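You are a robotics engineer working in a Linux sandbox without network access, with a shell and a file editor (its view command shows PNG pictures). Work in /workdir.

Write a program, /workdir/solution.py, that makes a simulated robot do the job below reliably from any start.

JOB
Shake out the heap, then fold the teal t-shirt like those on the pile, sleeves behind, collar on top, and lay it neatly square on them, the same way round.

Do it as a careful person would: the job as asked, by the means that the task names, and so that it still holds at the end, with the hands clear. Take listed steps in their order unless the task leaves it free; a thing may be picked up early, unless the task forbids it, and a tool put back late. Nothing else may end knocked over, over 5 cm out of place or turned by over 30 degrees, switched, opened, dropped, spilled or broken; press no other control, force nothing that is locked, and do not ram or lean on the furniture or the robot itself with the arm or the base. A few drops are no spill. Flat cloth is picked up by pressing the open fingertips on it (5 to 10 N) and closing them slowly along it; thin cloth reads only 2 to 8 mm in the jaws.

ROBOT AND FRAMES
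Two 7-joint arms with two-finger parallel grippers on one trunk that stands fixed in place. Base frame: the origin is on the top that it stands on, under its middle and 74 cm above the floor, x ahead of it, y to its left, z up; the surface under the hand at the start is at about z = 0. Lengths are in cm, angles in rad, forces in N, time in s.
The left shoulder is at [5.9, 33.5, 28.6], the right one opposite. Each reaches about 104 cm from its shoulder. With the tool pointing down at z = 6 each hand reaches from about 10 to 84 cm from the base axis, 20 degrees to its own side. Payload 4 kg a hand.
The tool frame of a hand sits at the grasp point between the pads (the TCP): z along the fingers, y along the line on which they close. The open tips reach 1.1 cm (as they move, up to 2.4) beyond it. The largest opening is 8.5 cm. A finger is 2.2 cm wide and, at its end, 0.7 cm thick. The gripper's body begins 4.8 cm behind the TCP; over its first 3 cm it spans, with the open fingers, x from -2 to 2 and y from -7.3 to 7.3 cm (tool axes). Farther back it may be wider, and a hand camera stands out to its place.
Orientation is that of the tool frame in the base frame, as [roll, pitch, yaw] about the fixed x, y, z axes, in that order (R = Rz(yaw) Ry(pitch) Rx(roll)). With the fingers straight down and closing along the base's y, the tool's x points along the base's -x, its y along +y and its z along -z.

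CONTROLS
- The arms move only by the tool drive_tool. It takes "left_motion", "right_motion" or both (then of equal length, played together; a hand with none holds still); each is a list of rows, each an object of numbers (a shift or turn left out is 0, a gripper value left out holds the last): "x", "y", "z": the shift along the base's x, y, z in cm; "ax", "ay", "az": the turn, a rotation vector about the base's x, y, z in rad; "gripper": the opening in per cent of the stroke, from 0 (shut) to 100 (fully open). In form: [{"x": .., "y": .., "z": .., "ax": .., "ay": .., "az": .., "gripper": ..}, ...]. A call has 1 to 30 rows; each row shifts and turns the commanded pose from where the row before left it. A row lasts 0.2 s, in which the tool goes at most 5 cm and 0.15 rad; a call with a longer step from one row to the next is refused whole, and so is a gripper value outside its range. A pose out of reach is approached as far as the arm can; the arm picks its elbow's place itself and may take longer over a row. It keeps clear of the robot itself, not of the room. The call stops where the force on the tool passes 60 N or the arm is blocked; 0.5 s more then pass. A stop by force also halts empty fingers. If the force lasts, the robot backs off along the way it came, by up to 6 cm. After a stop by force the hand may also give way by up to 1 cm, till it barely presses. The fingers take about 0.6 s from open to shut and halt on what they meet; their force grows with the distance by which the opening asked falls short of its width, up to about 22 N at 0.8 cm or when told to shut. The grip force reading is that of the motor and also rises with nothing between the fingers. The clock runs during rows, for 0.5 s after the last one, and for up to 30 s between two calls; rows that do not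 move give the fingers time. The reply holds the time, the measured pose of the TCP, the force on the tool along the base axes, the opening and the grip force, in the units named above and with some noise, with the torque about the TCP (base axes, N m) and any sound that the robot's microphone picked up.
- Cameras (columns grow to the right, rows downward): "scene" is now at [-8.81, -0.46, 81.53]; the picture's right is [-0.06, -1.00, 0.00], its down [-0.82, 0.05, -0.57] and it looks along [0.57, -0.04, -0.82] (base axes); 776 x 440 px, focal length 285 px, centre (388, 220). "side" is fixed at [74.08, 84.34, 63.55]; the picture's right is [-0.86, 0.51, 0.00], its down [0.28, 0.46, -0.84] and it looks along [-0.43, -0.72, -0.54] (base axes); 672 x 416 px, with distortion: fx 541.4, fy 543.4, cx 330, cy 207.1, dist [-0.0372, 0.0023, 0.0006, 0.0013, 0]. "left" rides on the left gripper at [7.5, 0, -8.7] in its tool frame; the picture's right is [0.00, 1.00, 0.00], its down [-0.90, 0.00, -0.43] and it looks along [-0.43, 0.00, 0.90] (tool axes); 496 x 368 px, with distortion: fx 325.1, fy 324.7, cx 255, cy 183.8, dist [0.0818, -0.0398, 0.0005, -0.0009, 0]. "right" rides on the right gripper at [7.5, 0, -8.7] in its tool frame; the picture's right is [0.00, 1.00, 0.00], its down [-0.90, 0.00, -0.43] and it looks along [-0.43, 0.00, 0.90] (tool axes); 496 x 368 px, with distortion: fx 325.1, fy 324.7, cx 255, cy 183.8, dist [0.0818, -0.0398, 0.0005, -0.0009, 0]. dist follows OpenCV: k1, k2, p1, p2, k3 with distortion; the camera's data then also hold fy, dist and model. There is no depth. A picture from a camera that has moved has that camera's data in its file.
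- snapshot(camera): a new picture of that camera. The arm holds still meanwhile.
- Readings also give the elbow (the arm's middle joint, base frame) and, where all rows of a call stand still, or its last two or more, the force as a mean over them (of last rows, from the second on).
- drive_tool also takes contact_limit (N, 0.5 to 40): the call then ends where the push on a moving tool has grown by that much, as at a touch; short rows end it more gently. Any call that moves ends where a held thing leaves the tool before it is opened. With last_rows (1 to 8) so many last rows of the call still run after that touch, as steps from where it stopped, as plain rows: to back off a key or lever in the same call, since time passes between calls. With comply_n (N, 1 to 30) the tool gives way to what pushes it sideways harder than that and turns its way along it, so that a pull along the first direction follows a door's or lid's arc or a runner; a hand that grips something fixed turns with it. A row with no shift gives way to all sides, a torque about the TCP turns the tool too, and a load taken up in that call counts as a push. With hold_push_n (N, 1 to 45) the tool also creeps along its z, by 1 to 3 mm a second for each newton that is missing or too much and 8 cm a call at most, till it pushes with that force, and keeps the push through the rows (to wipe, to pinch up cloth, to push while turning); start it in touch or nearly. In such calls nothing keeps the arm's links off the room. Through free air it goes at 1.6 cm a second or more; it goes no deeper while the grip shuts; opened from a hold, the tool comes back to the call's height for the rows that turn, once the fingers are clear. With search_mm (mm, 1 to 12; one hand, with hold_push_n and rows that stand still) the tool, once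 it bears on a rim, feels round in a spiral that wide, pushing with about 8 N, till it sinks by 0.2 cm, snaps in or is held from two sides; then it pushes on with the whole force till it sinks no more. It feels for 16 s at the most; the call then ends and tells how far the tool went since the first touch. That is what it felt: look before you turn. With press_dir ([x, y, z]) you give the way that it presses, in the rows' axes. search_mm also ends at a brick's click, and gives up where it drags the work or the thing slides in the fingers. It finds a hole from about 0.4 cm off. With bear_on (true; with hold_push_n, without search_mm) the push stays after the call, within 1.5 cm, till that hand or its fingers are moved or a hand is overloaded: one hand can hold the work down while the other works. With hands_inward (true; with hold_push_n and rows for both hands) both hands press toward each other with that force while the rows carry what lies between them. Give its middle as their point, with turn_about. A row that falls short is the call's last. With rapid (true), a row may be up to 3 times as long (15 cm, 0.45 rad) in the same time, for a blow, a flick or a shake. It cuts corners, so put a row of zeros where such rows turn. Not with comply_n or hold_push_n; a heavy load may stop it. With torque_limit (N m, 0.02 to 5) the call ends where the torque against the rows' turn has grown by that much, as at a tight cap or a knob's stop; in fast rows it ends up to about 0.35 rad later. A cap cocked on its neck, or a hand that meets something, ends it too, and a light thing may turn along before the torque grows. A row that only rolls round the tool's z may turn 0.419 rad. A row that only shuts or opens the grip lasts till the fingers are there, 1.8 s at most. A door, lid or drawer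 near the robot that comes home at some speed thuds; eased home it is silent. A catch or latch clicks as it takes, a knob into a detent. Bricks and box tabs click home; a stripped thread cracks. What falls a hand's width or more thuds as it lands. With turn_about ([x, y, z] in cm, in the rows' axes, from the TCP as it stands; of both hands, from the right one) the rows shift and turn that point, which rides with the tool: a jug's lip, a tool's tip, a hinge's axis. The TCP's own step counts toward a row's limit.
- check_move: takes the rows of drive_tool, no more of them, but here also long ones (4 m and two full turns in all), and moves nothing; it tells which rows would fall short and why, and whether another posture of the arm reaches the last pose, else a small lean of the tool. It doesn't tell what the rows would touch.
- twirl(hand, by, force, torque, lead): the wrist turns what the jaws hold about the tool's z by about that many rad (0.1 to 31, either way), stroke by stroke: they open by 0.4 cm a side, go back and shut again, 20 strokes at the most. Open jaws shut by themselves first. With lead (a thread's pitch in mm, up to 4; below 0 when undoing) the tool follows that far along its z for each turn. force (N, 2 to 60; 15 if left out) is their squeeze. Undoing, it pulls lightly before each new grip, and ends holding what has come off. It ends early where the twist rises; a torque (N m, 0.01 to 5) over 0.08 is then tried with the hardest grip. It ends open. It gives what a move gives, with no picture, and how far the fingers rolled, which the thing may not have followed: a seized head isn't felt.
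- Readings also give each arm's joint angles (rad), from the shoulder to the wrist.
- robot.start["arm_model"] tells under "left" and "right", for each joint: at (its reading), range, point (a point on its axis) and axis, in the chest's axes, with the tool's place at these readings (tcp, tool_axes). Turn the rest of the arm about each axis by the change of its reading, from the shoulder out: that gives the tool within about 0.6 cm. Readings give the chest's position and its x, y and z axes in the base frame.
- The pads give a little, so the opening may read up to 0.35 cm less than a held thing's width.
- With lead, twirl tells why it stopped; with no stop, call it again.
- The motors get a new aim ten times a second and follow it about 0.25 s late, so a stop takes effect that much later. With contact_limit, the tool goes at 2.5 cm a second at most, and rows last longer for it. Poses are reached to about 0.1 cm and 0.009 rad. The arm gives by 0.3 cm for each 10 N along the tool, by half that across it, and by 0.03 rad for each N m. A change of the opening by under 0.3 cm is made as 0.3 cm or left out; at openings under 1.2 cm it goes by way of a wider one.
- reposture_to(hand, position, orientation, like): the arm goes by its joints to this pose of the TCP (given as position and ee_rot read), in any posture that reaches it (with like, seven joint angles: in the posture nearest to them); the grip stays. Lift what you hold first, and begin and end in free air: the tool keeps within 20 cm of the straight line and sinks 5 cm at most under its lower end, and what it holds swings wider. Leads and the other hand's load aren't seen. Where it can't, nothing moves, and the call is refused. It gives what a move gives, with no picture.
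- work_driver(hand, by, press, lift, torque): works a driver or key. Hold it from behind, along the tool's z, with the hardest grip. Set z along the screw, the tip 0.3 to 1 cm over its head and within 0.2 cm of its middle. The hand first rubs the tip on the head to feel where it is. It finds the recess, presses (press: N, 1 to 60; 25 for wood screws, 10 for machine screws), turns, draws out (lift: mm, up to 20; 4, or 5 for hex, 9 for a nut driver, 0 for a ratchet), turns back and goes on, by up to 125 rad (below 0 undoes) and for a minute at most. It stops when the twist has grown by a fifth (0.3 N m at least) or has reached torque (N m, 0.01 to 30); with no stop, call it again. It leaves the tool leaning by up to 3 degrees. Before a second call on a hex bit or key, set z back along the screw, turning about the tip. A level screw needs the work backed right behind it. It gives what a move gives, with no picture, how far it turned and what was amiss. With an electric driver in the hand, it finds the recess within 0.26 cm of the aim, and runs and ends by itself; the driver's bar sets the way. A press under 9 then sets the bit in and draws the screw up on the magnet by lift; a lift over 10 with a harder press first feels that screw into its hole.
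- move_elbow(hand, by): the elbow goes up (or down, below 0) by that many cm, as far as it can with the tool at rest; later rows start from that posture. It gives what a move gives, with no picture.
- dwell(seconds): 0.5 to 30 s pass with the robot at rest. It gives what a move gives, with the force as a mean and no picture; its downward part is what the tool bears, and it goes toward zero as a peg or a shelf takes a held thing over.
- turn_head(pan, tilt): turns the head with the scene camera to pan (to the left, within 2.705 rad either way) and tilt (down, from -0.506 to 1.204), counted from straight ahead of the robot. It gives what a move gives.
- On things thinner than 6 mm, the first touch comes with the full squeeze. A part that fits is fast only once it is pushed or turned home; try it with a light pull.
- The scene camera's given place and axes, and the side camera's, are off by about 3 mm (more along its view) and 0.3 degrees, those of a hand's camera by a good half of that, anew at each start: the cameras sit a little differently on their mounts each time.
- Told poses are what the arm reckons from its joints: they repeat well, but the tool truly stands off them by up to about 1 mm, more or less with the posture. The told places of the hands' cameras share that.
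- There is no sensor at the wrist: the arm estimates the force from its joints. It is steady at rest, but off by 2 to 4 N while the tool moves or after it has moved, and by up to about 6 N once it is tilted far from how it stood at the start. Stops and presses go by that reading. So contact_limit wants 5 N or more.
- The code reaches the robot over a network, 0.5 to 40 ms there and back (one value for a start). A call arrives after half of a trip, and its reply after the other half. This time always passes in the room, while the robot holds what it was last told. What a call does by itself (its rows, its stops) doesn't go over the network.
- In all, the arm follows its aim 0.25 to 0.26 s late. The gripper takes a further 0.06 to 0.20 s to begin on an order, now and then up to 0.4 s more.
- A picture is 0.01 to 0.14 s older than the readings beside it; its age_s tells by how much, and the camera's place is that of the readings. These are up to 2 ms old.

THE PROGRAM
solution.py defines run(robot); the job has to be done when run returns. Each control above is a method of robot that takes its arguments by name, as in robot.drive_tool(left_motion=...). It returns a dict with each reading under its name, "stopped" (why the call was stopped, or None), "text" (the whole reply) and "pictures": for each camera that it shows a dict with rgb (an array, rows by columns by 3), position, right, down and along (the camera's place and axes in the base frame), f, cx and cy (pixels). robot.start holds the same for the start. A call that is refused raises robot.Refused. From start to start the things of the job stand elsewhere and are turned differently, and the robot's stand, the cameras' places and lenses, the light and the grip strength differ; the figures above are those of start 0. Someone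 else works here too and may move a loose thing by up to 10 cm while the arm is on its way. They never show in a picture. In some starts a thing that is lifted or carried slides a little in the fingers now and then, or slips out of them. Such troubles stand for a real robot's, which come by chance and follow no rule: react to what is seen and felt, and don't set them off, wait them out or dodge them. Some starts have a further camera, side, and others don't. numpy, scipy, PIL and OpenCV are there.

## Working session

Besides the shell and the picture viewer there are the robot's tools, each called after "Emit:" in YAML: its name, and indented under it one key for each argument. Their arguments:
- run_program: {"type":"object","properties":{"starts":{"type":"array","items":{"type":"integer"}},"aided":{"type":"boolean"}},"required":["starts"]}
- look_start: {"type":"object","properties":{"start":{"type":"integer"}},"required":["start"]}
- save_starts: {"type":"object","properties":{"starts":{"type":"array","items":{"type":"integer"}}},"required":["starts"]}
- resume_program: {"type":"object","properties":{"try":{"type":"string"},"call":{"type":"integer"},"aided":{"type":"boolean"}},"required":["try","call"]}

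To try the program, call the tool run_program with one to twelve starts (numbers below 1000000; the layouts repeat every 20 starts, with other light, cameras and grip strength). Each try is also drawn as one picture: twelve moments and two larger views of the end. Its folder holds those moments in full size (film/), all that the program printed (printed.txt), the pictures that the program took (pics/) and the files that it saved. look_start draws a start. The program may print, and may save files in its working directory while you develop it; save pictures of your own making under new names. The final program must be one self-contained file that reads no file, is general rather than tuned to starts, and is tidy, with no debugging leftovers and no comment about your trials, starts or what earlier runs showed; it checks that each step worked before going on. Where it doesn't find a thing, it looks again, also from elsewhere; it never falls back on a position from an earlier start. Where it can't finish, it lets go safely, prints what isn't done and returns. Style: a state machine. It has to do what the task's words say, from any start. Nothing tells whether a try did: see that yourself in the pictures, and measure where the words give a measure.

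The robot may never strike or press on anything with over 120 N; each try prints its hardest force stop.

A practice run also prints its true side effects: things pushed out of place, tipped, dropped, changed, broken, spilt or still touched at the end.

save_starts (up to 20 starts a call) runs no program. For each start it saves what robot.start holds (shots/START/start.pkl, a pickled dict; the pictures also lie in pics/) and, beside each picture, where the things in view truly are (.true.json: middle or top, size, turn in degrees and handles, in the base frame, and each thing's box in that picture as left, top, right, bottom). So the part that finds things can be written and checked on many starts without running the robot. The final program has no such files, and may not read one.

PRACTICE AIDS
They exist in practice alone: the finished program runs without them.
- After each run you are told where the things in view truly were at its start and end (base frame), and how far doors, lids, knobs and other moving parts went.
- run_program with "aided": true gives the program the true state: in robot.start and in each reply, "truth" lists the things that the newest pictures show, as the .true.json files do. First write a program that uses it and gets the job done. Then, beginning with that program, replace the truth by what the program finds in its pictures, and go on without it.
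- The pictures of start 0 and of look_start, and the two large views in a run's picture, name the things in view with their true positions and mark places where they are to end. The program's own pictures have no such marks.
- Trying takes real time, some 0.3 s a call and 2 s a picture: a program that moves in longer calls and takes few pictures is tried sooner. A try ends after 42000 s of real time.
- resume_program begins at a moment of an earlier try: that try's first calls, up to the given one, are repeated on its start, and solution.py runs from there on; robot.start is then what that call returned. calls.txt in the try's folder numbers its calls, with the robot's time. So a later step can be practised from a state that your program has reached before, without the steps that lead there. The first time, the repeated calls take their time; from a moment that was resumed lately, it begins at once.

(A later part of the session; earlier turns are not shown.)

```bash
cd /workdir && cat src/d_arms.py src/e_plan.py
```

```text
# ---------------------------------------------------------------- moving

STEADY, BRISK, FAST, JERK = 3.2, 4.8, 9.0, 14.5      # cm a row
TRAVEL_HEIGHT = 16.0
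STROKE, PRESS, CLOSING_ROWS = 8.5, 7.0, 8
LEAST_HOLD = 0.08                                    # the jaws' opening that tells of cloth in them
PARKED = {"left": poses((42, 44), 28, 0.0), "right": poses((42, -44), 28, 0.0)}
INLAND = np.array([28.0, 0.0])                       # a place far from the table's edges
PARKED_JOINTS = [-0.3, 0.35, 0.0, 1.7, 0.0, 1.1, 0.3]


class Setback(Exception):
    """A step has not worked; the job goes on from what is seen then."""


class Pinch:
    """A way to pinch cloth: the jaws' opening in per cent, their height before they press, and the inset from the edge."""

    def __init__(self, opening, hover, inset=0.0):
        self.opening, self.hover, self.inset = opening, hover, inset
        self.half_width = STROKE * opening / 200
        self.gathered = inset + self.half_width          # how much of the edge it takes between the jaws


def leg(goals=None, speed=BRISK, rows=1, grip=None):
    """A straight stretch to the poses {hand: pose}; grip is an opening for the hands of the move."""
    return goals or {}, speed, rows, grip


def at(paths, index):
    return {hand: path[index] for hand, path in paths.items()}


def moved(goals, xy=(0.0, 0.0), z=0.0):
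    return {hand: shifted(pose, xy, z) for hand, pose in goals.items()}


def inland(goals, rise):
    """The poses raised and drawn in from the table's edge, so that no cloth is dragged over it."""
    shift = 0.25 * (INLAND - np.mean(list(goals.values()), axis=0)[:2])
    return {hand: in_reach(hand, reaching(hand, pose)) for hand, pose in moved(goals, shift, rise).items()}


def shaking(goals, strokes, depth):
    return [leg(rows=1)] + [leg(moved(goals, z=-depth), JERK), leg(goals, JERK)] * strokes


class Arms:
    """Both arms, with the poses that they were last told."""

    def __init__(self, robot):
        self.robot, self.reading, self.pose = robot, robot.start, {}
        for hand in HANDS:
            roll = self.reading[hand + "_joint angles"][6] * (-1 if hand == "left" else 1)
            place = np.array(self.reading[hand + "_position"])
            self.pose[hand] = poses(place[:2], place[2], azimuth(hand, place) + roll)
            self.pose[hand] = self.measured(hand)

    def measured(self, hand):
        axes = Rotation.from_euler("xyz", self.reading[hand + "_ee_rot"]).as_matrix()
        tip = np.array(self.reading[hand + "_position"]) + TCP_TO_TIP * axes[:, 2]
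        lean = lean_towards(axes[:2, 2], np.arctan2(length(axes[:2, 2]), -axes[2, 2]))
        upright = Rotation.from_rotvec(at_height(-lean, 0.0)).apply(axes[:, 0])
        told = self.pose[hand][3]
        return poses(tip[:2], tip[2], told + wrap(heading_of(upright) - told), lean)

    def opening(self, hand):
        return self.reading[hand + "_grip_width"]

    def drive(self, rows, **options):
        self.reading = self.robot.drive_tool(**{h + "_motion": r for h, r in rows.items()}, **options)
        return self.reading["stopped"]

    def steps(self, start, goal, count):
        """The shifts and turns of count equal steps."""
        way = np.linspace(start, goal, count + 1)
        axes = tool_axes(way)
        turns = Rotation.from_matrix(axes[1:] @ np.swapaxes(axes[:-1], 1, 2)).as_rotvec()
        return np.diff(way[:, :3] - TCP_TO_TIP * axes[..., 2], axis=0), turns

    def rows_for(self, legs, hands):
        """The rows of each hand for legs, the leg that each row belongs to, and the poses at the end."""
        rows, owners, here = {hand: [] for hand in hands}, [], dict(self.pose)
        for number, (goals, speed, count, grip) in enumerate(legs):
            there = {hand: np.array(goals.get(hand, here[hand])) for hand in hands}
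            for pose in there.values():
                pose[2] = max(pose[2], 0.0)
            most_turn = 0.145 if speed <= BRISK else 0.3
            while True:
                steps = {hand: self.steps(here[hand], there[hand], count) for hand in hands}
                excess = max(max(length(shifts).max() / speed, length(turns).max() / most_turn)
                             for shifts, turns in steps.values())
                if excess <= 1:
                    break
                count = max(count + 1, int(count * excess))
            for hand, (shifts, turns) in steps.items():
                for step in np.round(np.c_[shifts, turns], 5):
                    row = dict(zip(("x", "y", "z", "ax", "ay", "az"), map(float, step)))
                    rows[hand].append(row if grip is None else dict(row, gripper=grip))
            owners += [number] * count
            here.update(there)
        return rows, owners, here

    def move(self, *legs, **options):
        """Runs legs, skipping a goal on the way that is out of reach.

        Raises Setback where the arms miss the last goal or are stopped, save by a contact limit."""
        hands = [hand for hand in HANDS if any(hand in goals for goals, *_ in legs)]
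        rows, owners, end = self.rows_for(legs, hands)
        rapid = {"rapid": True} if any(speed > BRISK for _, speed, *_ in legs) else {}
        for first in range(0, len(owners), 30):
            stopped = self.drive({hand: r[first:first + 30] for hand, r in rows.items()}, **options, **rapid)
            short = re.search(r"out of reach[^\n]*?row (\d+)", self.reading["text"])
            if stopped or short:
                break
        self.pose = end
        miss = max(length((self.measured(hand) - end[hand])[:3]) for hand in hands)
        if stopped or short or miss > 2.5:
            self.settle(hands)
        if stopped and "contact_limit" not in options:
            raise Setback(stopped)
        if not stopped and short:
            rest = legs[owners[first + int(short[1]) - 1] + 1:]
            if any(goals for goals, *_ in rest):
                return self.move(*rest, **options)
        if not stopped and miss > 2.5:
            raise Setback("an arm fell short of its goal")
        return stopped

    def settle(self, hands):
        """Takes the measured poses as the told ones."""
        for hand in hands:
            self.pose[hand] = self.measured(hand)

    def unwound(self, paths):
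        """The paths with whole turns taken off their headings, so that the last joints can follow."""
        result = {}
        for hand, path in paths.items():
            roll = np.unwrap(path[:, 3] - np.unwrap(azimuth(hand, path)))
            turns = np.round((roll.max() + roll.min()) / (4 * np.pi))
            result[hand] = path - poses((0, 0), 0, 2 * np.pi * turns)
        return result

    def route(self, goals, grip=None):
        """Legs that take empty hands over everything on the table to their goals."""
        start = dict(self.pose, **self.lifted({hand: self.pose[hand] for hand in goals}))
        end = dict(start, **self.lifted(goals))
        routes = [[start, end]]
        for hand, other in (HANDS, HANDS[::-1]):
            routes.append([start, {hand: end[hand], other: start[other]}, end])
            routes.append([start, {hand: end[hand], other: PARKED[other]}, end])
        routes.append([start, PARKED, end])

        def margin(route):
            return ease({hand: np.concatenate([np.linspace(a[hand], b[hand], 8)
                                               for a, b in zip(route, route[1:])]) for hand in HANDS})

        best = max(routes, key=lambda route: min(margin(route), 1.0) - 0.01 * len(route))
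        return [leg(stop, FAST, grip=grip if i else None) for i, stop in enumerate(best)]

    def travel(self, goals, grip=None):
        self.move(*self.route(goals, grip=grip))

    def twisted(self, hand):
        return abs(self.reading[hand + "_joint angles"][2]) > 0.9

    def park(self):
        """Takes both hands out of the head camera's view, and gives twisted arms their plain posture."""
        try:
            self.travel(PARKED, grip=100)
        except Setback as setback:
            print(f"On the way to the side: {setback}")
        for hand in HANDS:
            if self.twisted(hand) or length((self.measured(hand) - PARKED[hand])[:4]) > 2.5:
                self.reading = self.robot.reposture_to(
                    hand=hand, position=shifted(PARKED[hand], z=TCP_TO_TIP)[:3].tolist(), like=PARKED_JOINTS,
                    orientation=Rotation.from_matrix(tool_axes(PARKED[hand])).as_euler("xyz").tolist())
                self.pose[hand] = PARKED[hand]
                self.settle([hand])

    def approach(self, goals, pinch):
        """Brings the open fingertips to hover over the goals, with the elbows up."""
        above = moved(goals, z=pinch.hover)
        everyone = dict(PARKED, **{hand: in_reach(hand, pose) for hand, pose in moved(above, z=4.0).items()})
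        self.move(*self.route(everyone, grip=pinch.opening), leg(everyone, FAST), leg(above, 2.1))
        for hand in goals:
            wrist = above[hand][:3] - WRIST_TO_TIP * pointing(above[hand][4:])
            if self.twisted(hand) and elbow_for(hand, wrist)[2] > self.reading[hand + "_elbow"][2] + 3.0:
                self.reading = self.robot.move_elbow(hand=hand, by=30.0)

    def pinch(self, hands, pinch):
        """Presses the hovering fingertips on the cloth and closes them slowly.

        The closing rows sway by a trifle, as a row at rest would wait for the fingers."""
        rows = [{"z": 0.0}] * int(4 + 3.5 * pinch.hover)
        rows += [{"x": 0.08 * (-1) ** i, "gripper": max(pinch.opening * (1 - i / CLOSING_ROWS), 0.0)}
                 for i in range(1, CLOSING_ROWS + 3)]
        stopped = self.drive({hand: rows for hand in hands}, hold_push_n=PRESS, press_dir=[0, 0, -1])
        self.settle(hands)
        for hand in hands:
            self.pose[hand][2] -= 0.25
        if stopped:
            raise Setback(stopped)
        if not all(map(self.holds, hands)):
            self.drive({hand: [{"gripper": 0.0}] for hand in hands})

    def follow(self, paths, speeds, opening):
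        """Takes held cloth along the last stretches of paths, lets go of it and draws the fingers off."""
        self.move(*[leg(at(paths, i - len(speeds) - 2), speed) for i, speed in enumerate(speeds)])
        self.check_hold(paths)
        off, up = ({hand: in_reach(hand, path[i]) for hand, path in paths.items()} for i in (-2, -1))
        self.move(leg(at(paths, -3), grip=opening), leg(off, 1.5), leg(up), leg(inland(up, 8.0), grip=100))
        self.shed(paths)

    @staticmethod
    def lifted(goals, height=TRAVEL_HEIGHT):
        return {hand: in_reach(hand, shifted(pose, z=height - pose[2])) if pose[2] < height else pose
                for hand, pose in goals.items()}

    def shed(self, hands):
        """Lifts the open hands, and shakes them for as long as cloth is seen to follow."""
        for _ in range(3):
            before = [View([self.picture(hand)], 3.0) for hand in hands]
            high = inland({hand: self.pose[hand] for hand in hands}, 10.0)
            self.move(leg(high, FAST))
            if not any(View([self.picture(hand)], 3.0).differs(view) for hand, view in zip(hands, before)):
                return
            print("Cloth has caught on a finger.")
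            self.move(*shaking(high, 2, 10.0))

    def release(self, hands):
        """Opens the hands where they are and lifts them off the cloth."""
        shut = [hand for hand in hands if self.opening(hand) < 3.0]
        if shut:
            self.drive({hand: [{"gripper": 50}] for hand in shut})
            self.settle(shut)
            self.move(leg(self.lifted({hand: self.pose[hand] for hand in shut}, 8.0)),
                      leg(self.lifted({hand: self.pose[hand] for hand in shut}), rows=2, grip=100))
            self.shed(shut)

    def holds(self, hand):
        return LEAST_HOLD < self.opening(hand) < 2.5

    def check_hold(self, hands):
        for hand in hands:
            if not self.holds(hand):
                raise Setback(f"the {hand} hand holds no cloth")

    def picture(self, camera):
        picture = dict(self.robot.snapshot(camera=camera)["pictures"][camera])
        spheres = [MAST[:6]]
        for hand in HANDS:
            body = arm_spheres(hand, self.measured(hand), np.array(self.reading[hand + "_elbow"]))
            spheres.append(body[:10] if hand == camera else body)
        picture["free"] = unblocked(picture, np.concatenate(spheres), camera in HANDS)
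        return picture

    def overhead(self, points, heights=(40, 46, 52, 58, 64, 70)):
        """A picture straight down on the points, taken from a little behind them, with the hand that can best."""
        if any(map(self.twisted, HANDS)):
            self.park()
        middle, best = (points.min(0) + points.max(0)) / 2, None
        choices = np.meshgrid(np.linspace(-2.2, 2.2, 17), np.linspace(-0.05, 0.25, 4), heights)
        roll, back, height = (choice.ravel() for choice in choices)
        for hand in HANDS:
            other = HANDS[hand == "left"]
            heading = heading_of(middle - SHOULDER[hand][:2]) + roll
            ways = direction(heading)
            camera = middle - (back * height)[:, None] * ways
            options = poses(camera, height, heading, lean_towards(ways, CAMERA_TILT))
            options[:, :3] -= tool_axes(options) @ CAMERA_ON_HAND
            sights = (points - camera[:, None]) / height[:, None, None]
            up, aside = np.sum(sights * ways[:, None], -1), np.abs(np.sum(sights * left_of(ways)[:, None], -1))
            framed = np.min([0.68 - aside, 0.5 - np.abs(up), np.maximum(up + 0.1, 0.28 - aside)], axis=(0, 2))
            wrist = options[:, :2] - WRIST_TO_TIP * pointing(options[:, 4:])[:, :2]
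            margin = np.min([ease({hand: options[:, None], other: PARKED[other][None, None]}) - 1.0,
                             0.5 * (length(wrist - SHOULDER[hand][:2]) - 16), 0.5 * framed * height], axis=0)
            margin = np.minimum(margin, 1.5) - 0.2 * np.abs(roll) - 0.03 * height
            if best is None or margin.max() > best[0]:
                best = margin.max(), hand, options[margin.argmax()]
        self.travel(dict(PARKED, **{best[1]: best[2]}), grip=100)
        return best[1], self.picture(best[1])


# ---------------------------------------------------------------- planning
# Tracks are the ways (2, n, 6) of two pinched points, in pattern axes or in those of a lay.
# The last two poses of a track that lays cloth down are those by which the open hand leaves it.

AT_TIP, AT_END, AT_CORNER = Pinch(55, 1.4, 2.8), Pinch(50, 1.1, 2.4), Pinch(44, 0.7)
AT_SIDE, AT_HEM, AT_FOLD, ON_PILE = Pinch(42, 0.7, 0.6), Pinch(42, 0.9, 0.8), Pinch(62, 1.3, 1.5), Pinch(60, 2.0)
GRIP_SPACING = 7.5           # of the hands from the middle line, where they hold an end of the folded shirt
SPLAY = 0.1                  # the lean that keeps the wrists apart there
BOARD_RIM = np.array([2.7, 1.3])         # by so much the board is longer and wider than the shirts on it
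LANE = np.array([[-9, 23.0], [9, 23], [9, -31], [-9, -31]])          # the shirt drawn out by one hand
LANE_ENDS = np.array([[0, 21.0], [0, -29]])
SHEET = np.array([[-27, 23.0], [27, 23], [16, -9], [-16, -9]])       # the shirt laid down by its two ends


class Hold:
    """Two corners by which the shirt is hung up.

    They are pinched at insets, and the cloth then hangs from the points, so deep and so far beyond the hands.
    It is pulled no wider than widest, shaken with so many strokes and dragged so far as it is laid down."""

    def __init__(self, corners, insets, points, depth, overhang, widest, strokes, drag):
        self.corners, self.insets, self.points = np.array(corners), np.array(insets), np.array(points)
        self.depth, self.overhang, self.span = depth, overhang, length(self.points[1] - self.points[0])
        self.widest, self.strokes, self.drag = widest, strokes, drag

    def axes(self, side):
        """The points on one side of the pattern, the line through them and the way out of the shirt."""
        points = on_side(self.points, side)
        line = unit(points[1] - points[0])
        return points, line, left_of(line) * np.sign(left_of(line) @ (points[0] - MIDDLE))

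    def side_for(self, line, front):
        """The side whose lay puts the front down, for hands along a line and the way that the front faces."""
        _, own_line, out = self.axes(1)
        return int(np.sign((left_of(own_line) @ out) * (left_of(line) @ front)))

    def tracks(self, side, span):
        points, line, out = self.axes(side)
        ends = points.mean(0) + np.outer([-0.5, 0.5], line * span)
        return np.array([lay_track(end, out, self.depth, heading_of(line), self.drag, sign * line)
                         for sign, end in zip((1, -1), ends)])


BY_SIDE = Hold([HEM, CUFF], [[-0.7, 1.6], [-1.7, -0.6]], [[15.0, 1.4], [19.6, 41.8]],
               depth=47.0, overhang=2.0, widest=39.8, strokes=1, drag=5.0)
BY_HEM = Hold([HEM, -HEM], [[-1.5, 0.7], [1.5, 0.7]], [[15.4, 2.4], [-15.4, 2.4]],
              depth=43.0, overhang=5.0, widest=32.8, strokes=0, drag=6.0)
BY_SHOULDERS = Hold([SEAM, SEAM * [-1, 1]], [[-0.3, -1.2], [0.3, -1.2]], [[16.0, 41.8], [-16.0, 41.8]],
                    depth=42.0, overhang=5.0, widest=33.0, strokes=1, drag=5.0)


def carried(start, end, shares):
    """Poses (2, n, 6) on the way between two pairs of poses, which keep their distance as the pair turns."""
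    shares, lines = np.asarray(shares, float), [pair[1, :2] - pair[0, :2] for pair in (start, end)]
    way = start[:, None] + (end - start)[:, None] * shares[:, None]
    half = 0.5 * np.interp(shares, [0, 1], length(np.array(lines)))[:, None] * direction(
        heading_of(lines[0]) + shares * wrap(heading_of(lines[1]) - heading_of(lines[0])))
    way[..., :2] = way[..., :2].mean(0) + np.array([-half, half])
    return way


def with_leaving(track, off, rise, up=(0.0, 0.0)):
    """The track, and then the poses that draw the open fingers off the cloth and up, with these level shifts."""
    clear = shifted(track[-1], off, rise)
    return np.r_[track, [clear, shifted(clear, up, 6.0)]]


def lay_track(end, way, depth, heading, drag, inward=(0.0, 0.0)):
    """Lays cloth that hangs depth below the hand along the way, so that the hand ends at end.

    The hand leaves inward, which frees a finger that has got between the two plies."""
    back = np.array([depth + drag, depth + drag, 0.5 * depth + 0.7 * drag, 5.0, 0.0])
    z = np.array([depth + 5.0, depth + 1.0, 0.5 * depth, 3.5, 1.0])
    return with_leaving(poses(end - back[:, None] * way, z, heading), way + inward, 1.5, inward)


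def arc(start, end, floor, heading, lean=(0.0, 0.0)):
    """A track over a half circle from start to end, which it reaches at the height floor."""
    turn = np.linspace(0, np.pi, 7)
    way, radius = unit(np.subtract(end, start)), length(np.subtract(end, start)) / 2
    z = 0.85 * radius * np.sin(turn) + floor * np.minimum(turn, 1.0)
    return poses(start + way * radius * (1 - np.cos(turn))[:, None], z, heading, lean)


def side_fold_tracks(side, starts=None, crease=10.4):
    """Folds one side, with its sleeve, over onto the back."""
    starts = on_side([[16.4, 1.5], [22.0, 35.0]], side) if starts is None else starts
    tracks = []
    for start in starts:
        held = side * start[0] - AT_SIDE.half_width
        tracks.append(with_leaving(arc(start, [side * (2 * crease - held), start[1]], 1.3, np.pi / 2),
                                   [-side * 5.0, 0.0], 0.5))
    return np.array(tracks)


def half_fold_tracks(hem=(-1.0, -1.0), crease=22.0, spacing=8.7):
    """Folds the hem up to the shoulders."""
    tracks = []
    for side, edge in zip((1, -1), hem):
        start, end = [side * spacing, edge + AT_HEM.inset], [side * spacing, 2 * crease - edge - AT_HEM.gathered]
        tracks.append(with_leaving(arc(start, end, 1.8, 0.0, lean_towards([-side, 0], SPLAY)), [0.0, 2.5], 0.3))
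    return np.array(tracks)


def pair(along, z, lean=0.0):
    """Tracks of both hands on an end of the folded shirt; along and lean may differ between the hands."""
    along, lean = (np.broadcast_to(values, (2, len(z))) for values in (along, lean))
    return np.array([poses(np.c_[np.full(len(z), side * GRIP_SPACING), along[i]], z, 0.0,
                           lean_towards([-side, 0], SPLAY) + lean_towards([0, 1.0], lean[i]))
                     for i, side in enumerate((1, -1))])


def lifting_tracks(fold=(22.0, 22.0)):
    """Lifts the folded shirt by its fold till it hangs."""
    along = np.array(fold)[:, None] + AT_FOLD.inset + [0.0, 1.0, 2.0, 1.0]
    return pair(along, [0.0, 5.0, 15.0, 27.0], [0.1, 0.1, 0.0, 0.0])


def stacking_tracks(top, end, leans):
    """Lays the hanging folded shirt from the collar end of a pile that is top high, till the hands are at end."""
    along = np.r_[-7.0, end * np.array([0.0, 0.36, 0.68, 0.86, 1.0])]
    z = top + np.array([20.7, 18.0, 14.0, 7.5, 4.0, 2.2])
    tracks = pair(along, z, np.outer(leans, [0.0, 0.2, 0.6, 1.0, 1.0, 1.0]))
    return np.array([with_leaving(track, [0.0, 2.5], 1.0) for track in tracks])


LEANS = list(itertools.product((0.0, 0.3, 0.55), repeat=2))


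def dotted(polygon):
    """Points on and within a polygon."""
    rim = np.concatenate([np.linspace(a, b, int(length(b - a) / 4) + 1, endpoint=False)
                          for a, b in zip(polygon, np.roll(polygon, -1, 0))])
    centre = polygon.mean(0)
    return np.r_[rim, centre + 0.6 * (rim[::2] - centre), [centre]]


def merit(*margins):
    """Margins as one figure, in which the tightest counts most."""
    return -2 * np.log(np.sum(np.exp(-np.array(margins) / 2), axis=0))


class Planner:
    """Chooses where on the free table the shirt is laid."""

    def __init__(self, table, pile):
        distances = np.array([length(PLACES - SHOULDER[hand][:2]) for hand in HANDS]).min(0)
        self.pile, self.off_pile = pile, -signed_distance(filled(pile.footprint(BOARD_RIM)))
        self.on_table = signed_distance(table)
        self.room = signed_distance(table & ~filled(pile.footprint(1.3)) & (length(PLACES) > 7.5)
                                    & (PLACES[..., 0] > 0.0) & (distances > 6.0) & (distances < 71.0))
        self.lanes = self.places(LANE, [(LANE_ENDS[0], LANE_ENDS[1] + [u, 0]) for u in (-4, 4)])
        self.sheets = self.places(SHEET, [SHEET[:2], SHEET[1:3], SHEET[::3], SHEET[2:]])
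        stackings = pile.frame.tracks(np.array([stacking_tracks(pile.top, 19.5, leans) for leans in LEANS]))
        self.first = max(HANDS, key=lambda hand: best_margin(stackings, [hand]).max())
        flats, clearance = self.roomy(np.clip(PATTERN, [-22, 0], [22, 99]) * [1, 1.03] - [0, 0.5], 5, 24)
        askew = np.abs(wrap(flats.neck - pile.frame.neck))
        lay = self.margin(flats.tracks(BY_HEM.tracks(1, 34.0)[:, [0, 4]]))
        self.flats = self.best_of(flats, merit(clearance + 1.0, lay + 2.0, *self.folding_margins(flats)) - 1.5 * askew)
        self.best_flat = Frame(self.flats[0].middle[0], self.flats[0].neck[0])
        spreads, clearance = self.roomy(np.clip(PATTERN, [-23, 0], [23, 42]), 10, 24)
        lift = self.margin(spreads.tracks(poses(BY_HEM.points[:, None], [0.0, 12.0])))
        turn = np.abs(wrap(spreads.neck - self.best_flat.neck))
        self.spreads = self.best_of(spreads, merit(clearance, lift, 8 * (1.7 - turn)))

    def clear(self, tracks):
        """How far the fingertips on tracks (..., 2, n, 6) keep off the pile."""
        return np.maximum(sample(self.off_pile, tracks[..., :2]) - 2.0,
                          tracks[..., 2] - self.pile.top - 1.0).min((-1, -2))

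    def margin(self, tracks, firsts=HANDS):
        return np.minimum(best_margin(tracks, firsts), self.clear(tracks) + 1.0)

    def places(self, polygon, pairs):
        """Frames for a shape of the shirt, and their merit where it is to be pinched again at pairs of points."""
        frames, clearance = self.roomy(polygon, 15, 50)
        tracks = [frames.tracks(poses(np.array(pair), 0.0, heading_of(pair[1] - pair[0]))[:, None]) for pair in pairs]
        return self.best_of(frames, merit(clearance, *(self.margin(track) for track in tracks)))

    @staticmethod
    def best_of(frames, merits):
        best = np.argsort(-merits)[:160]
        return Frame(frames.middle[best], frames.neck[best]), merits[best]

    def roomy(self, polygon, step, keep):
        """For each turn, the few frames in which a polygon has the most room, and that room."""
        middles = PLACES[::8, ::8][self.room[::8, ::8] > -30].reshape(-1, 2)
        middles = middles[(middles[:, 0] > 8) & (np.abs(middles[:, 1]) < 45)]
        points, found = dotted(polygon) - MIDDLE, []
        for neck in np.radians(np.arange(0, 360, step)):
            room = sample(self.room, middles[:, None] + turned(points, neck - np.pi / 2))
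            clearance = room.min(1) + 0.02 * np.minimum(room, 8).mean(1)
            found += [(*middles[i], neck, clearance[i]) for i in np.argsort(-clearance)[:keep]]
        found = np.array(found)
        found = found[found[:, 3] > min(found[:, 3].max(), 2.0) - 5.0]
        return Frame(found[:, :2], found[:, 2]), found[:, 3]

    def folding_margins(self, frames):
        """The margins of the folds, and of taking the folded shirt to the pile."""
        for tracks in (side_fold_tracks(1), side_fold_tracks(-1), half_fold_tracks()):
            yield self.margin(frames.tracks(tracks[:, [0, 3, 6]]))
        yield self.margin(frames.tracks(lifting_tracks()[:, ::3]), [self.first])
        yield 8 * (1.6 - np.abs(wrap(frames.neck - self.pile.frame.neck)))

    def stacking(self, frame, fold, end):
        """The margin and the paths that take the folded shirt by its fold and lay it on the pile."""
        lifting, options = frame.tracks(lifting_tracks(fold)), []
        for leans in LEANS:
            laying = self.pile.frame.tracks(stacking_tracks(self.pile.top, end, leans))
            laying[..., 3] = lifting[0, 0, 3] + wrap(laying[0, 0, 3] - lifting[0, 0, 3])
            between = carried(lifting[:, -1], laying[:, 0], [0.33, 0.67])
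            margin, paths = both_hands(np.concatenate([lifting, between, laying], 1), self.first)
            options.append((min(margin, 1.0) - 0.5 * sum(leans), margin, paths))
        return max(options, key=lambda option: option[0])[1:]

    def lane(self, hand):
        """The path on which one hand draws the hanging shirt out over the table."""
        frames, merits = self.lanes
        paths = frames.tracks(lay_track(MIDDLE, np.array([0.0, 1.0]), 54.0, 0.0, 3.0))
        paths[..., 3] = azimuth(hand, paths)
        paths = reaching(hand, paths)
        margin = ease({hand: finer(paths), HANDS[hand == "left"]: PARKED[HANDS[hand == "left"]][None, None]})
        inland = sample(self.on_table, paths[:, 0, :2]) - 4.0
        return paths[merit(merits, margin, inland, self.clear(paths[:, None])).argmax()]

    def two_hand_lay(self, places, tracks, first, now, overhang=0.0):
        """The best lay at one of the places for hands that are at the poses now, with the hand first on track 0."""
        hands = (first, HANDS[first == "left"])
        tracks = places[0].tracks(tracks)
        line = heading_of(now[hands[1]][:2] - now[hands[0]][:2])
        turn = wrap(heading_of(tracks[:, 1, 0, :2] - tracks[:, 0, 0, :2]) - line)
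        paths = {}
        for i, hand in enumerate(hands):
            tracks[:, i, :, 3] = (now[hand][3] + turn)[:, None]
            paths[hand] = reaching(hand, tracks[:, i])
        whole = {hand: finer(np.concatenate([np.broadcast_to(now[hand], path[:, :1].shape), path[:, [0, 2, 5]]], 1))
                 for hand, path in paths.items()}
        ends = tracks[:, :, 0, :2]
        beyond = overhang * unit(ends[:, 1] - ends[:, 0])
        off_mast = length(np.linspace(ends[:, 0] - beyond, ends[:, 1] + beyond, 12)).min(0) - 3.0
        merits = merit(places[1], ease(whole), self.clear(tracks) + 1.0, off_mast, 10 * (1.9 - np.abs(turn)))
        best = merits.argmax()
        return merits[best], {hand: path[best] for hand, path in paths.items()}, best

    def sheet_lay(self, now):
        """The best lay of the shirt that hangs between its two ends."""
        half = length(now["left"][:2] - now["right"][:2]) / 2
        tracks = np.array([lay_track(MIDDLE + [sign * half, 0], np.array([0.0, 1.0]), 33.0, 0.0, 5.0, [-sign, 0])
                           for sign in (-1, 1)])
        return max((self.two_hand_lay(self.sheets, tracks, hand, now) for hand in HANDS), key=lambda lay: lay[0])

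    def flat_lay(self, hold, now, first, side):
        """The best lay of the shirt that hangs open."""
        tracks = hold.tracks(side, length(now["left"][:2] - now["right"][:2]))
        places = self.spreads if hold is BY_SIDE else self.flats
        return self.two_hand_lay(places, tracks, first, now, hold.overhang)
```

```bash
cd /workdir && cat dev.py hs.py; ls runs
```

```text
# ================= DEV =================
import time as _t, pickle as _pk, traceback as _tb
_LOG=open('log.txt','w'); _T0=_t.time(); _TRUTH={}
def L(*a): print(*a,file=_LOG,flush=True)
def R1(x): return np.round(np.asarray(x,float),1).tolist()
class Proxy:
    def __init__(s,r): s.r=r; s.start=r.start; s.Refused=r.Refused; s.n=0
    def __getattr__(s,name):
        def call(**k):
            a=getattr(s.r,name)(**k); s.n+=1
            for t in a.get('truth',[]) or []:
                if t.get('name')=='teal t-shirt': _TRUTH.update(t)
            if name=='snapshot':
                p=a['pictures'][k['camera']]; _pk.dump(dict(a,pictures={k['camera']:p},T=dict(_TRUTH)),open(f"snap_{s.n:03d}_{k['camera']}.pkl",'wb'))
                L(f"  {s.n} snap {k['camera']}", *( [_TRUTH['own_corners'],'neck',_TRUTH['neck'],'open',_TRUTH['lies_open'],'top',_TRUTH['top_z']] if _TRUTH else []))
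            elif 'clock' in a:
                rows=len(k.get('left_motion') or k.get('right_motion') or [])
                L(f"  {s.n} {_t.time()-_T0:.0f}s clk {a['clock']:.1f} {name[:5]} {rows} {[x[:6] for x in k if 'motion' not in x]}",*[f"{h[0]}{R1(a[h+'_position'])} w{a[h+'_grip_width']} F{R1(a[h+'_force'])} q3={a[h+'_joint angles'][2]:.1f} q7={a[h+'_joint angles'][6]:.1f}" for h in HANDS],a['stopped'] or '')
                extra=[l for l in a.get('text','').split('\n') if l and not l.startswith(('clock','left_','right_','chest','head','left joints','right joints'))]
                if extra and not a['stopped']: L('      TEXT',extra)
            return a
        return call
def _wrap(cls,name,before=None,after=None):
    f=getattr(cls,name)
    def g(s,*a,**k):
        if before: before(s,*a)
        r=f(s,*a,**k)
        if after: after(s,r,*a)
        return r
    g.__name__=name; setattr(cls,name,g)
_N=[0]
def _save(job,tag):
    _N[0]+=1
    _pk.dump(dict(colour=(job.view.colour-1).astype(np.uint8),seen=job.view.seen,shirt=job.shirt,T=dict(_TRUTH),hist=list(job.history),call=job.robot.n),open(f'view_{_N[0]:02d}_{tag}.pkl','wb'))
for _n in ('survey','inspect','shake','stretch','spread','smooth','loosen','fold_first_side','fold_second_side','fold_half','stack','check_stack','take_back','let_go'):
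    _wrap(Job,_n,before=lambda s,n=_n:L('STATE',n))
_wrap(Job,'see_shirt',after=lambda s,r,*a:(_save(s,s.history[-1]),L('  shirt area',round(area(s.shirt)),'long',R1(longest_way(s.shirt)[1])) if r else None))
_wrap(Job,'measure_pile',after=lambda s,p,*a:L('  pile',R1(p.middle),'collar',R1(np.degrees(wrap(p.collar))),R1(p.size),'top',R1(p.top),'emblem',R1(turned(p.emblem-p.middle,-p.collar))))
def _kp(f): return np.array([f.locate(on_side(p,s),[0,1])[0] for p in (HEM,CUFF) for s in (1,-1)])
def _err(f):
    if not _TRUTH: return 0
    T=np.array(_TRUTH['own_corners'])[:,:2]; K=_kp(f)
    return min(length(K-T).max(),length(K[[1,0,3,2]]-T).max(),length(K[[1,0,2,3]]-T).max(),length(K[[0,1,3,2]]-T).max())
_wrap(Matcher,'fit',after=lambda s,r,*a:L('  fits',[f'c{f.cost:.2f} o{f.overlap:.2f} e{_err(f):.0f}' for f in r[:4]],R1(r[0].frame.middle),R1(np.degrees(wrap(r[0].frame.neck)))))
_LAY={}
_wrap(Planner,'two_hand_lay',after=lambda s,r,*a:_LAY.update({id(r[1]):(r[1],R1(r[0]),R1(a[0][0].middle[r[2]]),R1(np.degrees(a[0][0].neck[r[2]])))}))
_wrap(Job,'lay',before=lambda s,p,*a:L('  lay',*_LAY[id(p)][1:]))
_wrap(Job,'hang',before=lambda s,p,*a:L('  hang ease',R1(ease(p))))
_wrap(Planner,'flat_lay',after=lambda s,r,hold,now,h,side:L('  first',h[0],'side',side,R1(r[0])) if now is _JOB[0].arms.pose else None)
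def _shape(s,r,*a):
    hs=np.arange(2.,44,6); L('  sides',R1(r.reach(0,1,hs)),R1(r.reach(0,-1,hs)),'ends',R1(r.ends([-9,-6,0,6,9])),'frame',R1(r.frame.middle),R1(np.degrees(r.frame.neck)))
_wrap(Job,'look_down',after=_shape)
def _flat(s,r,S):
    hem,sh=S.ends([-13,-7,0,7,13])[0],S.ends([-9,-7,7,9])[1]
    L('  flat?',bool(r),'w',R1(S.widths().min()),'hem',R1(np.ptp(hem)),R1(sh-np.median(hem)),'cr',R1(100*creased(s.view,filled(S.frame.to_table(PANEL))&s.shirt)),'m',R1(list(s.planner.folding_margins(S.frame))))
_wrap(Job,'lies_flat',after=_flat)
_JOB=[]
_en=emblem_near
def emblem_near(view,place,radius):
    r=_en(view,place,radius)
    if radius==12.0 and (r is None or length(r-place)>0.6): L('  emblem off',None if r is None else R1(r-place))
    return r
_unw=Arms.unwound
def _unwound(s,paths):
    if _JOB[0].history[-1] not in ('inspect','stretch'): L('  ease',R1(ease(paths)))
    return _unw(s,paths)
Arms.unwound=_unwound
_pic=Arms.picture
_move=Arms.move
def _mv(s,*legs,**k):
    r=_move(s,*legs,**k)
    if FILM and any(LEAST_HOLD<s.opening(h)<2 for h in HANDS) and 'contact_limit' not in k:
        for c in ('side','scene'):
            if c in s.robot.start['pictures']: s.robot.r.snapshot(camera=c); s.robot.n+=1
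    return r
Arms.move=_mv
FILM=True
VARIANTS={}
REAL=12500
_ins=Job.inspect
def inspect(s):
    r=_ins(s)
    if _t.time()-_T0>REAL and r.__name__!='fold_first_side': raise GiveUp('real time')
    return r
Job.inspect=inspect
_chk=Job.check_stack
def check_stack(s):
    r=_chk(s)
    if r is None: s.arms.picture('scene')
    return r
Job.check_stack=check_stack
def _mis(s,r,o): L('  matches',bool(r),'edges',R1(np.abs(turned(o.footprint(0.0)-s.middle,-s.collar))-s.size/2),'emblem',R1(turned(o.emblem-s.emblem,-s.collar)),'T',{k:_TRUTH.get(k) for k in('centre','corners','top_z')})
_wrap(Pile,'matches',after=_mis)
_wrap(Planner,'stacking',after=lambda s,r,f,fold,end:L('  stacking',R1(r[0]),'fold',R1(fold),'end',R1(end),'fill',R1(100*area(_JOB[0].shirt)/np.diff(np.percentile(f.to_pattern(PLACES[_JOB[0].shirt]),[.5,99.5],axis=0),axis=0).prod()),'size',R1(np.diff(np.percentile(f.to_pattern(PLACES[_JOB[0].shirt]),[.5,99.5],axis=0),axis=0)[0])))
def print(*a,**k):
    import builtins
    builtins.print(*a,**dict(k,file=_LOG,flush=True))
def run(robot):
    v=VARIANTS.get(tuple(round(x) for x in robot.start['left_position']+robot.start['right_position']),{}); globals().update(v); L('VARIANT',v)
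    job=Job(Proxy(robot)); _JOB.append(job); job.grips=globals().get('PRE',[]); job.face=int(__import__('os').environ.get('FACE',0));
    try: job.run()
    except GiveUp as e: L('GIVEUP',e)
    except Exception: L(_tb.format_exc())
    job.arms.settle(HANDS); L('END',' '.join(job.history))
import sys,glob,re
for d in sorted(glob.glob(f'runs/{sys.argv[1]}_start*'),key=lambda d:int(d.split('start')[1])):
    out=[]; clk=0
    for l in open(d+'/log.txt'):
        m=re.search(r' clk (\S+)',l)
        if m: clk=float(m[1])
        if l.startswith('STATE'):
            n=l.split()[1]
            if n not in('inspect','survey','let_go'): out.append({'loosen':'N','smooth':'H','spread':'S','shake':'sh','stretch':'str','fold_first_side':f'F1@{clk:.0f}','fold_second_side':'F2','fold_half':'F3','check_stack':f'CHECK@{clk:.0f}'}.get(n,n))
        elif re.match(r'[a-z_]+: ',l): out.append('!('+l.split(': ',1)[1].strip().replace('the ','').replace(' hand holds no cloth',' empty')[:40]+')')
        elif l.startswith(('Cloth','GIVEUP','Traceback','On the way')): out.append('['+l.strip()[:22]+']')
    print('s'+d.split('start')[1]+':',' '.join(out))
002_start6
003_start0
004_start0
005_start0
005_start1
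005_start4
006_start0
006_start1
006_start10
006_start11
006_start12
006_start2
006_start3
006_start4
006_start5
006_start7
006_start8
006_start9
007_start2
007_start3
008_start0
008_start1
008_start10
008_start11
008_start12
008_start2
008_start3
008_start4
008_start5
008_start7
008_start8
008_start9
009_start3
010_start1
010_start13
010_start14
010_start15
010_start16
010_start17
010_start18
010_start2
010_start3
010_start4
010_start5
010_start7
011_start4
012_start13
013_start0
013_start1
013_start10
013_start11
013_start12
013_start2
013_start3
013_start4
013_start5
013_start7
013_start8
013_start9
014_start0
014_start1
014_start2
014_start3
015_start13
015_start14
015_start15
015_start16
015_start17
015_start18
015_start19
015_start2
015_start3
015_start4
015_start6
015_start8
016_start18
019_start20
019_start21
019_start25
019_start26
019_start27
019_start29
019_start30
019_start31
019_start32
019_start33
019_start38
019_start39
020_start25
021_start25
mock_0_1
mock_0_2
mock_0_3
mock_13_1
mock_14_1
mock_15_1
mock_17_1
mock_3_1
mock_3_2
mock_4_3
mock_5_1
mock_6_1
mock_7_3
mock_8_2
```

```bash
cd /workdir && cp -r src src_022 && cat t18.py | head -50 && python3 hs.py 019
```

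```text
from t17 import *
i=int(sys.argv[1]); P,pile=planner(i); ims=[]
def report(name,places,r,poly,over=0):
    m,paths,b=r; f=Frame(places[0].middle[b],places[0].neck[b]); pts=f.to_table(dotted(poly))
    tr=np.array([paths[h] for h in HANDS])
    print(name,round(m,1),f.middle,round(np.degrees(f.neck)),'place',places[1][b].round(1),'room',sample(P.room,pts).min().round(1),'clear',P.clear(tr).round(1),'ends',[paths[h][[0,-3],:2].round().tolist() for h in HANDS],parts({h:p[[0,2,4]] for h,p in paths.items()}))
    ims.append(draw(P,pile,[(f.to_table(poly),(255,0,0))]+[(paths[h][:-2,:2],c) for h,c in zip(HANDS,((255,0,255),(0,0,255)))])[60:400,100:500])
def nows(half,z):
    for hl in (90,-90):
        for hr in (90,-90): yield {'left':reaching('left',poses((44,half),z,np.radians(hl))),'right':reaching('right',poses((44,-half),z,np.radians(hr)))}
report('sheet',P.sheets,max((P.sheet_lay(n) for n in nows(27,44)),key=lambda r:r[0]),SHEET)
for hold,name,places in ((BY_SIDE,'S',P.spreads),(BY_HEM,'H',P.flats),(BY_SHOULDERS,'N',P.flats)):
    for first in HANDS:
        for side in (1,-1):
            if hold is not BY_SIDE and first=='right': continue
            report(f'{name} {first} {side}',places,max((P.flat_lay(hold,n,first,side) for n in nows(hold.span/2,hold.depth+7)),key=lambda r:r[0]),PATTERN)
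f=P.best_flat
for name,tr in (('F1',side_fold_tracks(1)),('F2',side_fold_tracks(-1)),('F3',half_fold_tracks())):
    m,paths=max((both_hands(f.tracks(tr[:,[0,3,6]]),h) for h in HANDS),key=lambda w:w[0]); print(name,m.round(1),'clear',P.clear(f.tracks(tr)).round(1),parts(paths))
m,paths=P.stacking(f,(22,22),19.5); print('stack',m.round(1),parts(paths))
from PIL import Image
ims+=[ims[0]*0]*(-len(ims)%4); Image.fromarray(np.vstack([np.hstack(ims[k:k+4]) for k in range(0,len(ims),4)])).save('v/a.png')
s20: sh sh str S H F1@180 F2 F3 stack CHECK@269
s21: sh sh str H F1@152 F2 F3 stack CHECK@238
s25: sh str H sh sh str S H H S sh str S !(right empty) S !(right empty) [GIVEUP real time]
s26: sh sh str !(an arm fell short of its goal) str sh sh sh str !(an arm fell short of its goal) S S sh str sh str !(an arm fell short of its goal) [GIVEUP real time]
s27: sh sh sh str S H F1@205 F2 F3 stack CHECK@303
s29: sh sh str S S !(an arm fell short of its goal) H !(right empty) str S H H S F1@430 F2 F3 stack CHECK@534
s30: sh str H !(right empty) str S H F1@235 F2 F3 stack CHECK@328
s31: sh str H F1@122 F2 F3 stack CHECK@217
s32: sh sh str sh sh sh str sh str H F1@334 F2 F3 stack CHECK@440
s33: sh str !(left empty) str !(left empty) str sh str sh str !(left empty) str S H S H F1@443 F2 F3 stack CHECK@531
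s38: sh sh sh sh sh str sh str S sh str S !(right empty) str [GIVEUP real time]
s39: sh sh str sh str S S S H H S !(right empty) str S F1@457 F2 F3 stack !(stopped in row 1 (left hand): arm was bl) !(an arm fell short of its goal) CHECK@563
```

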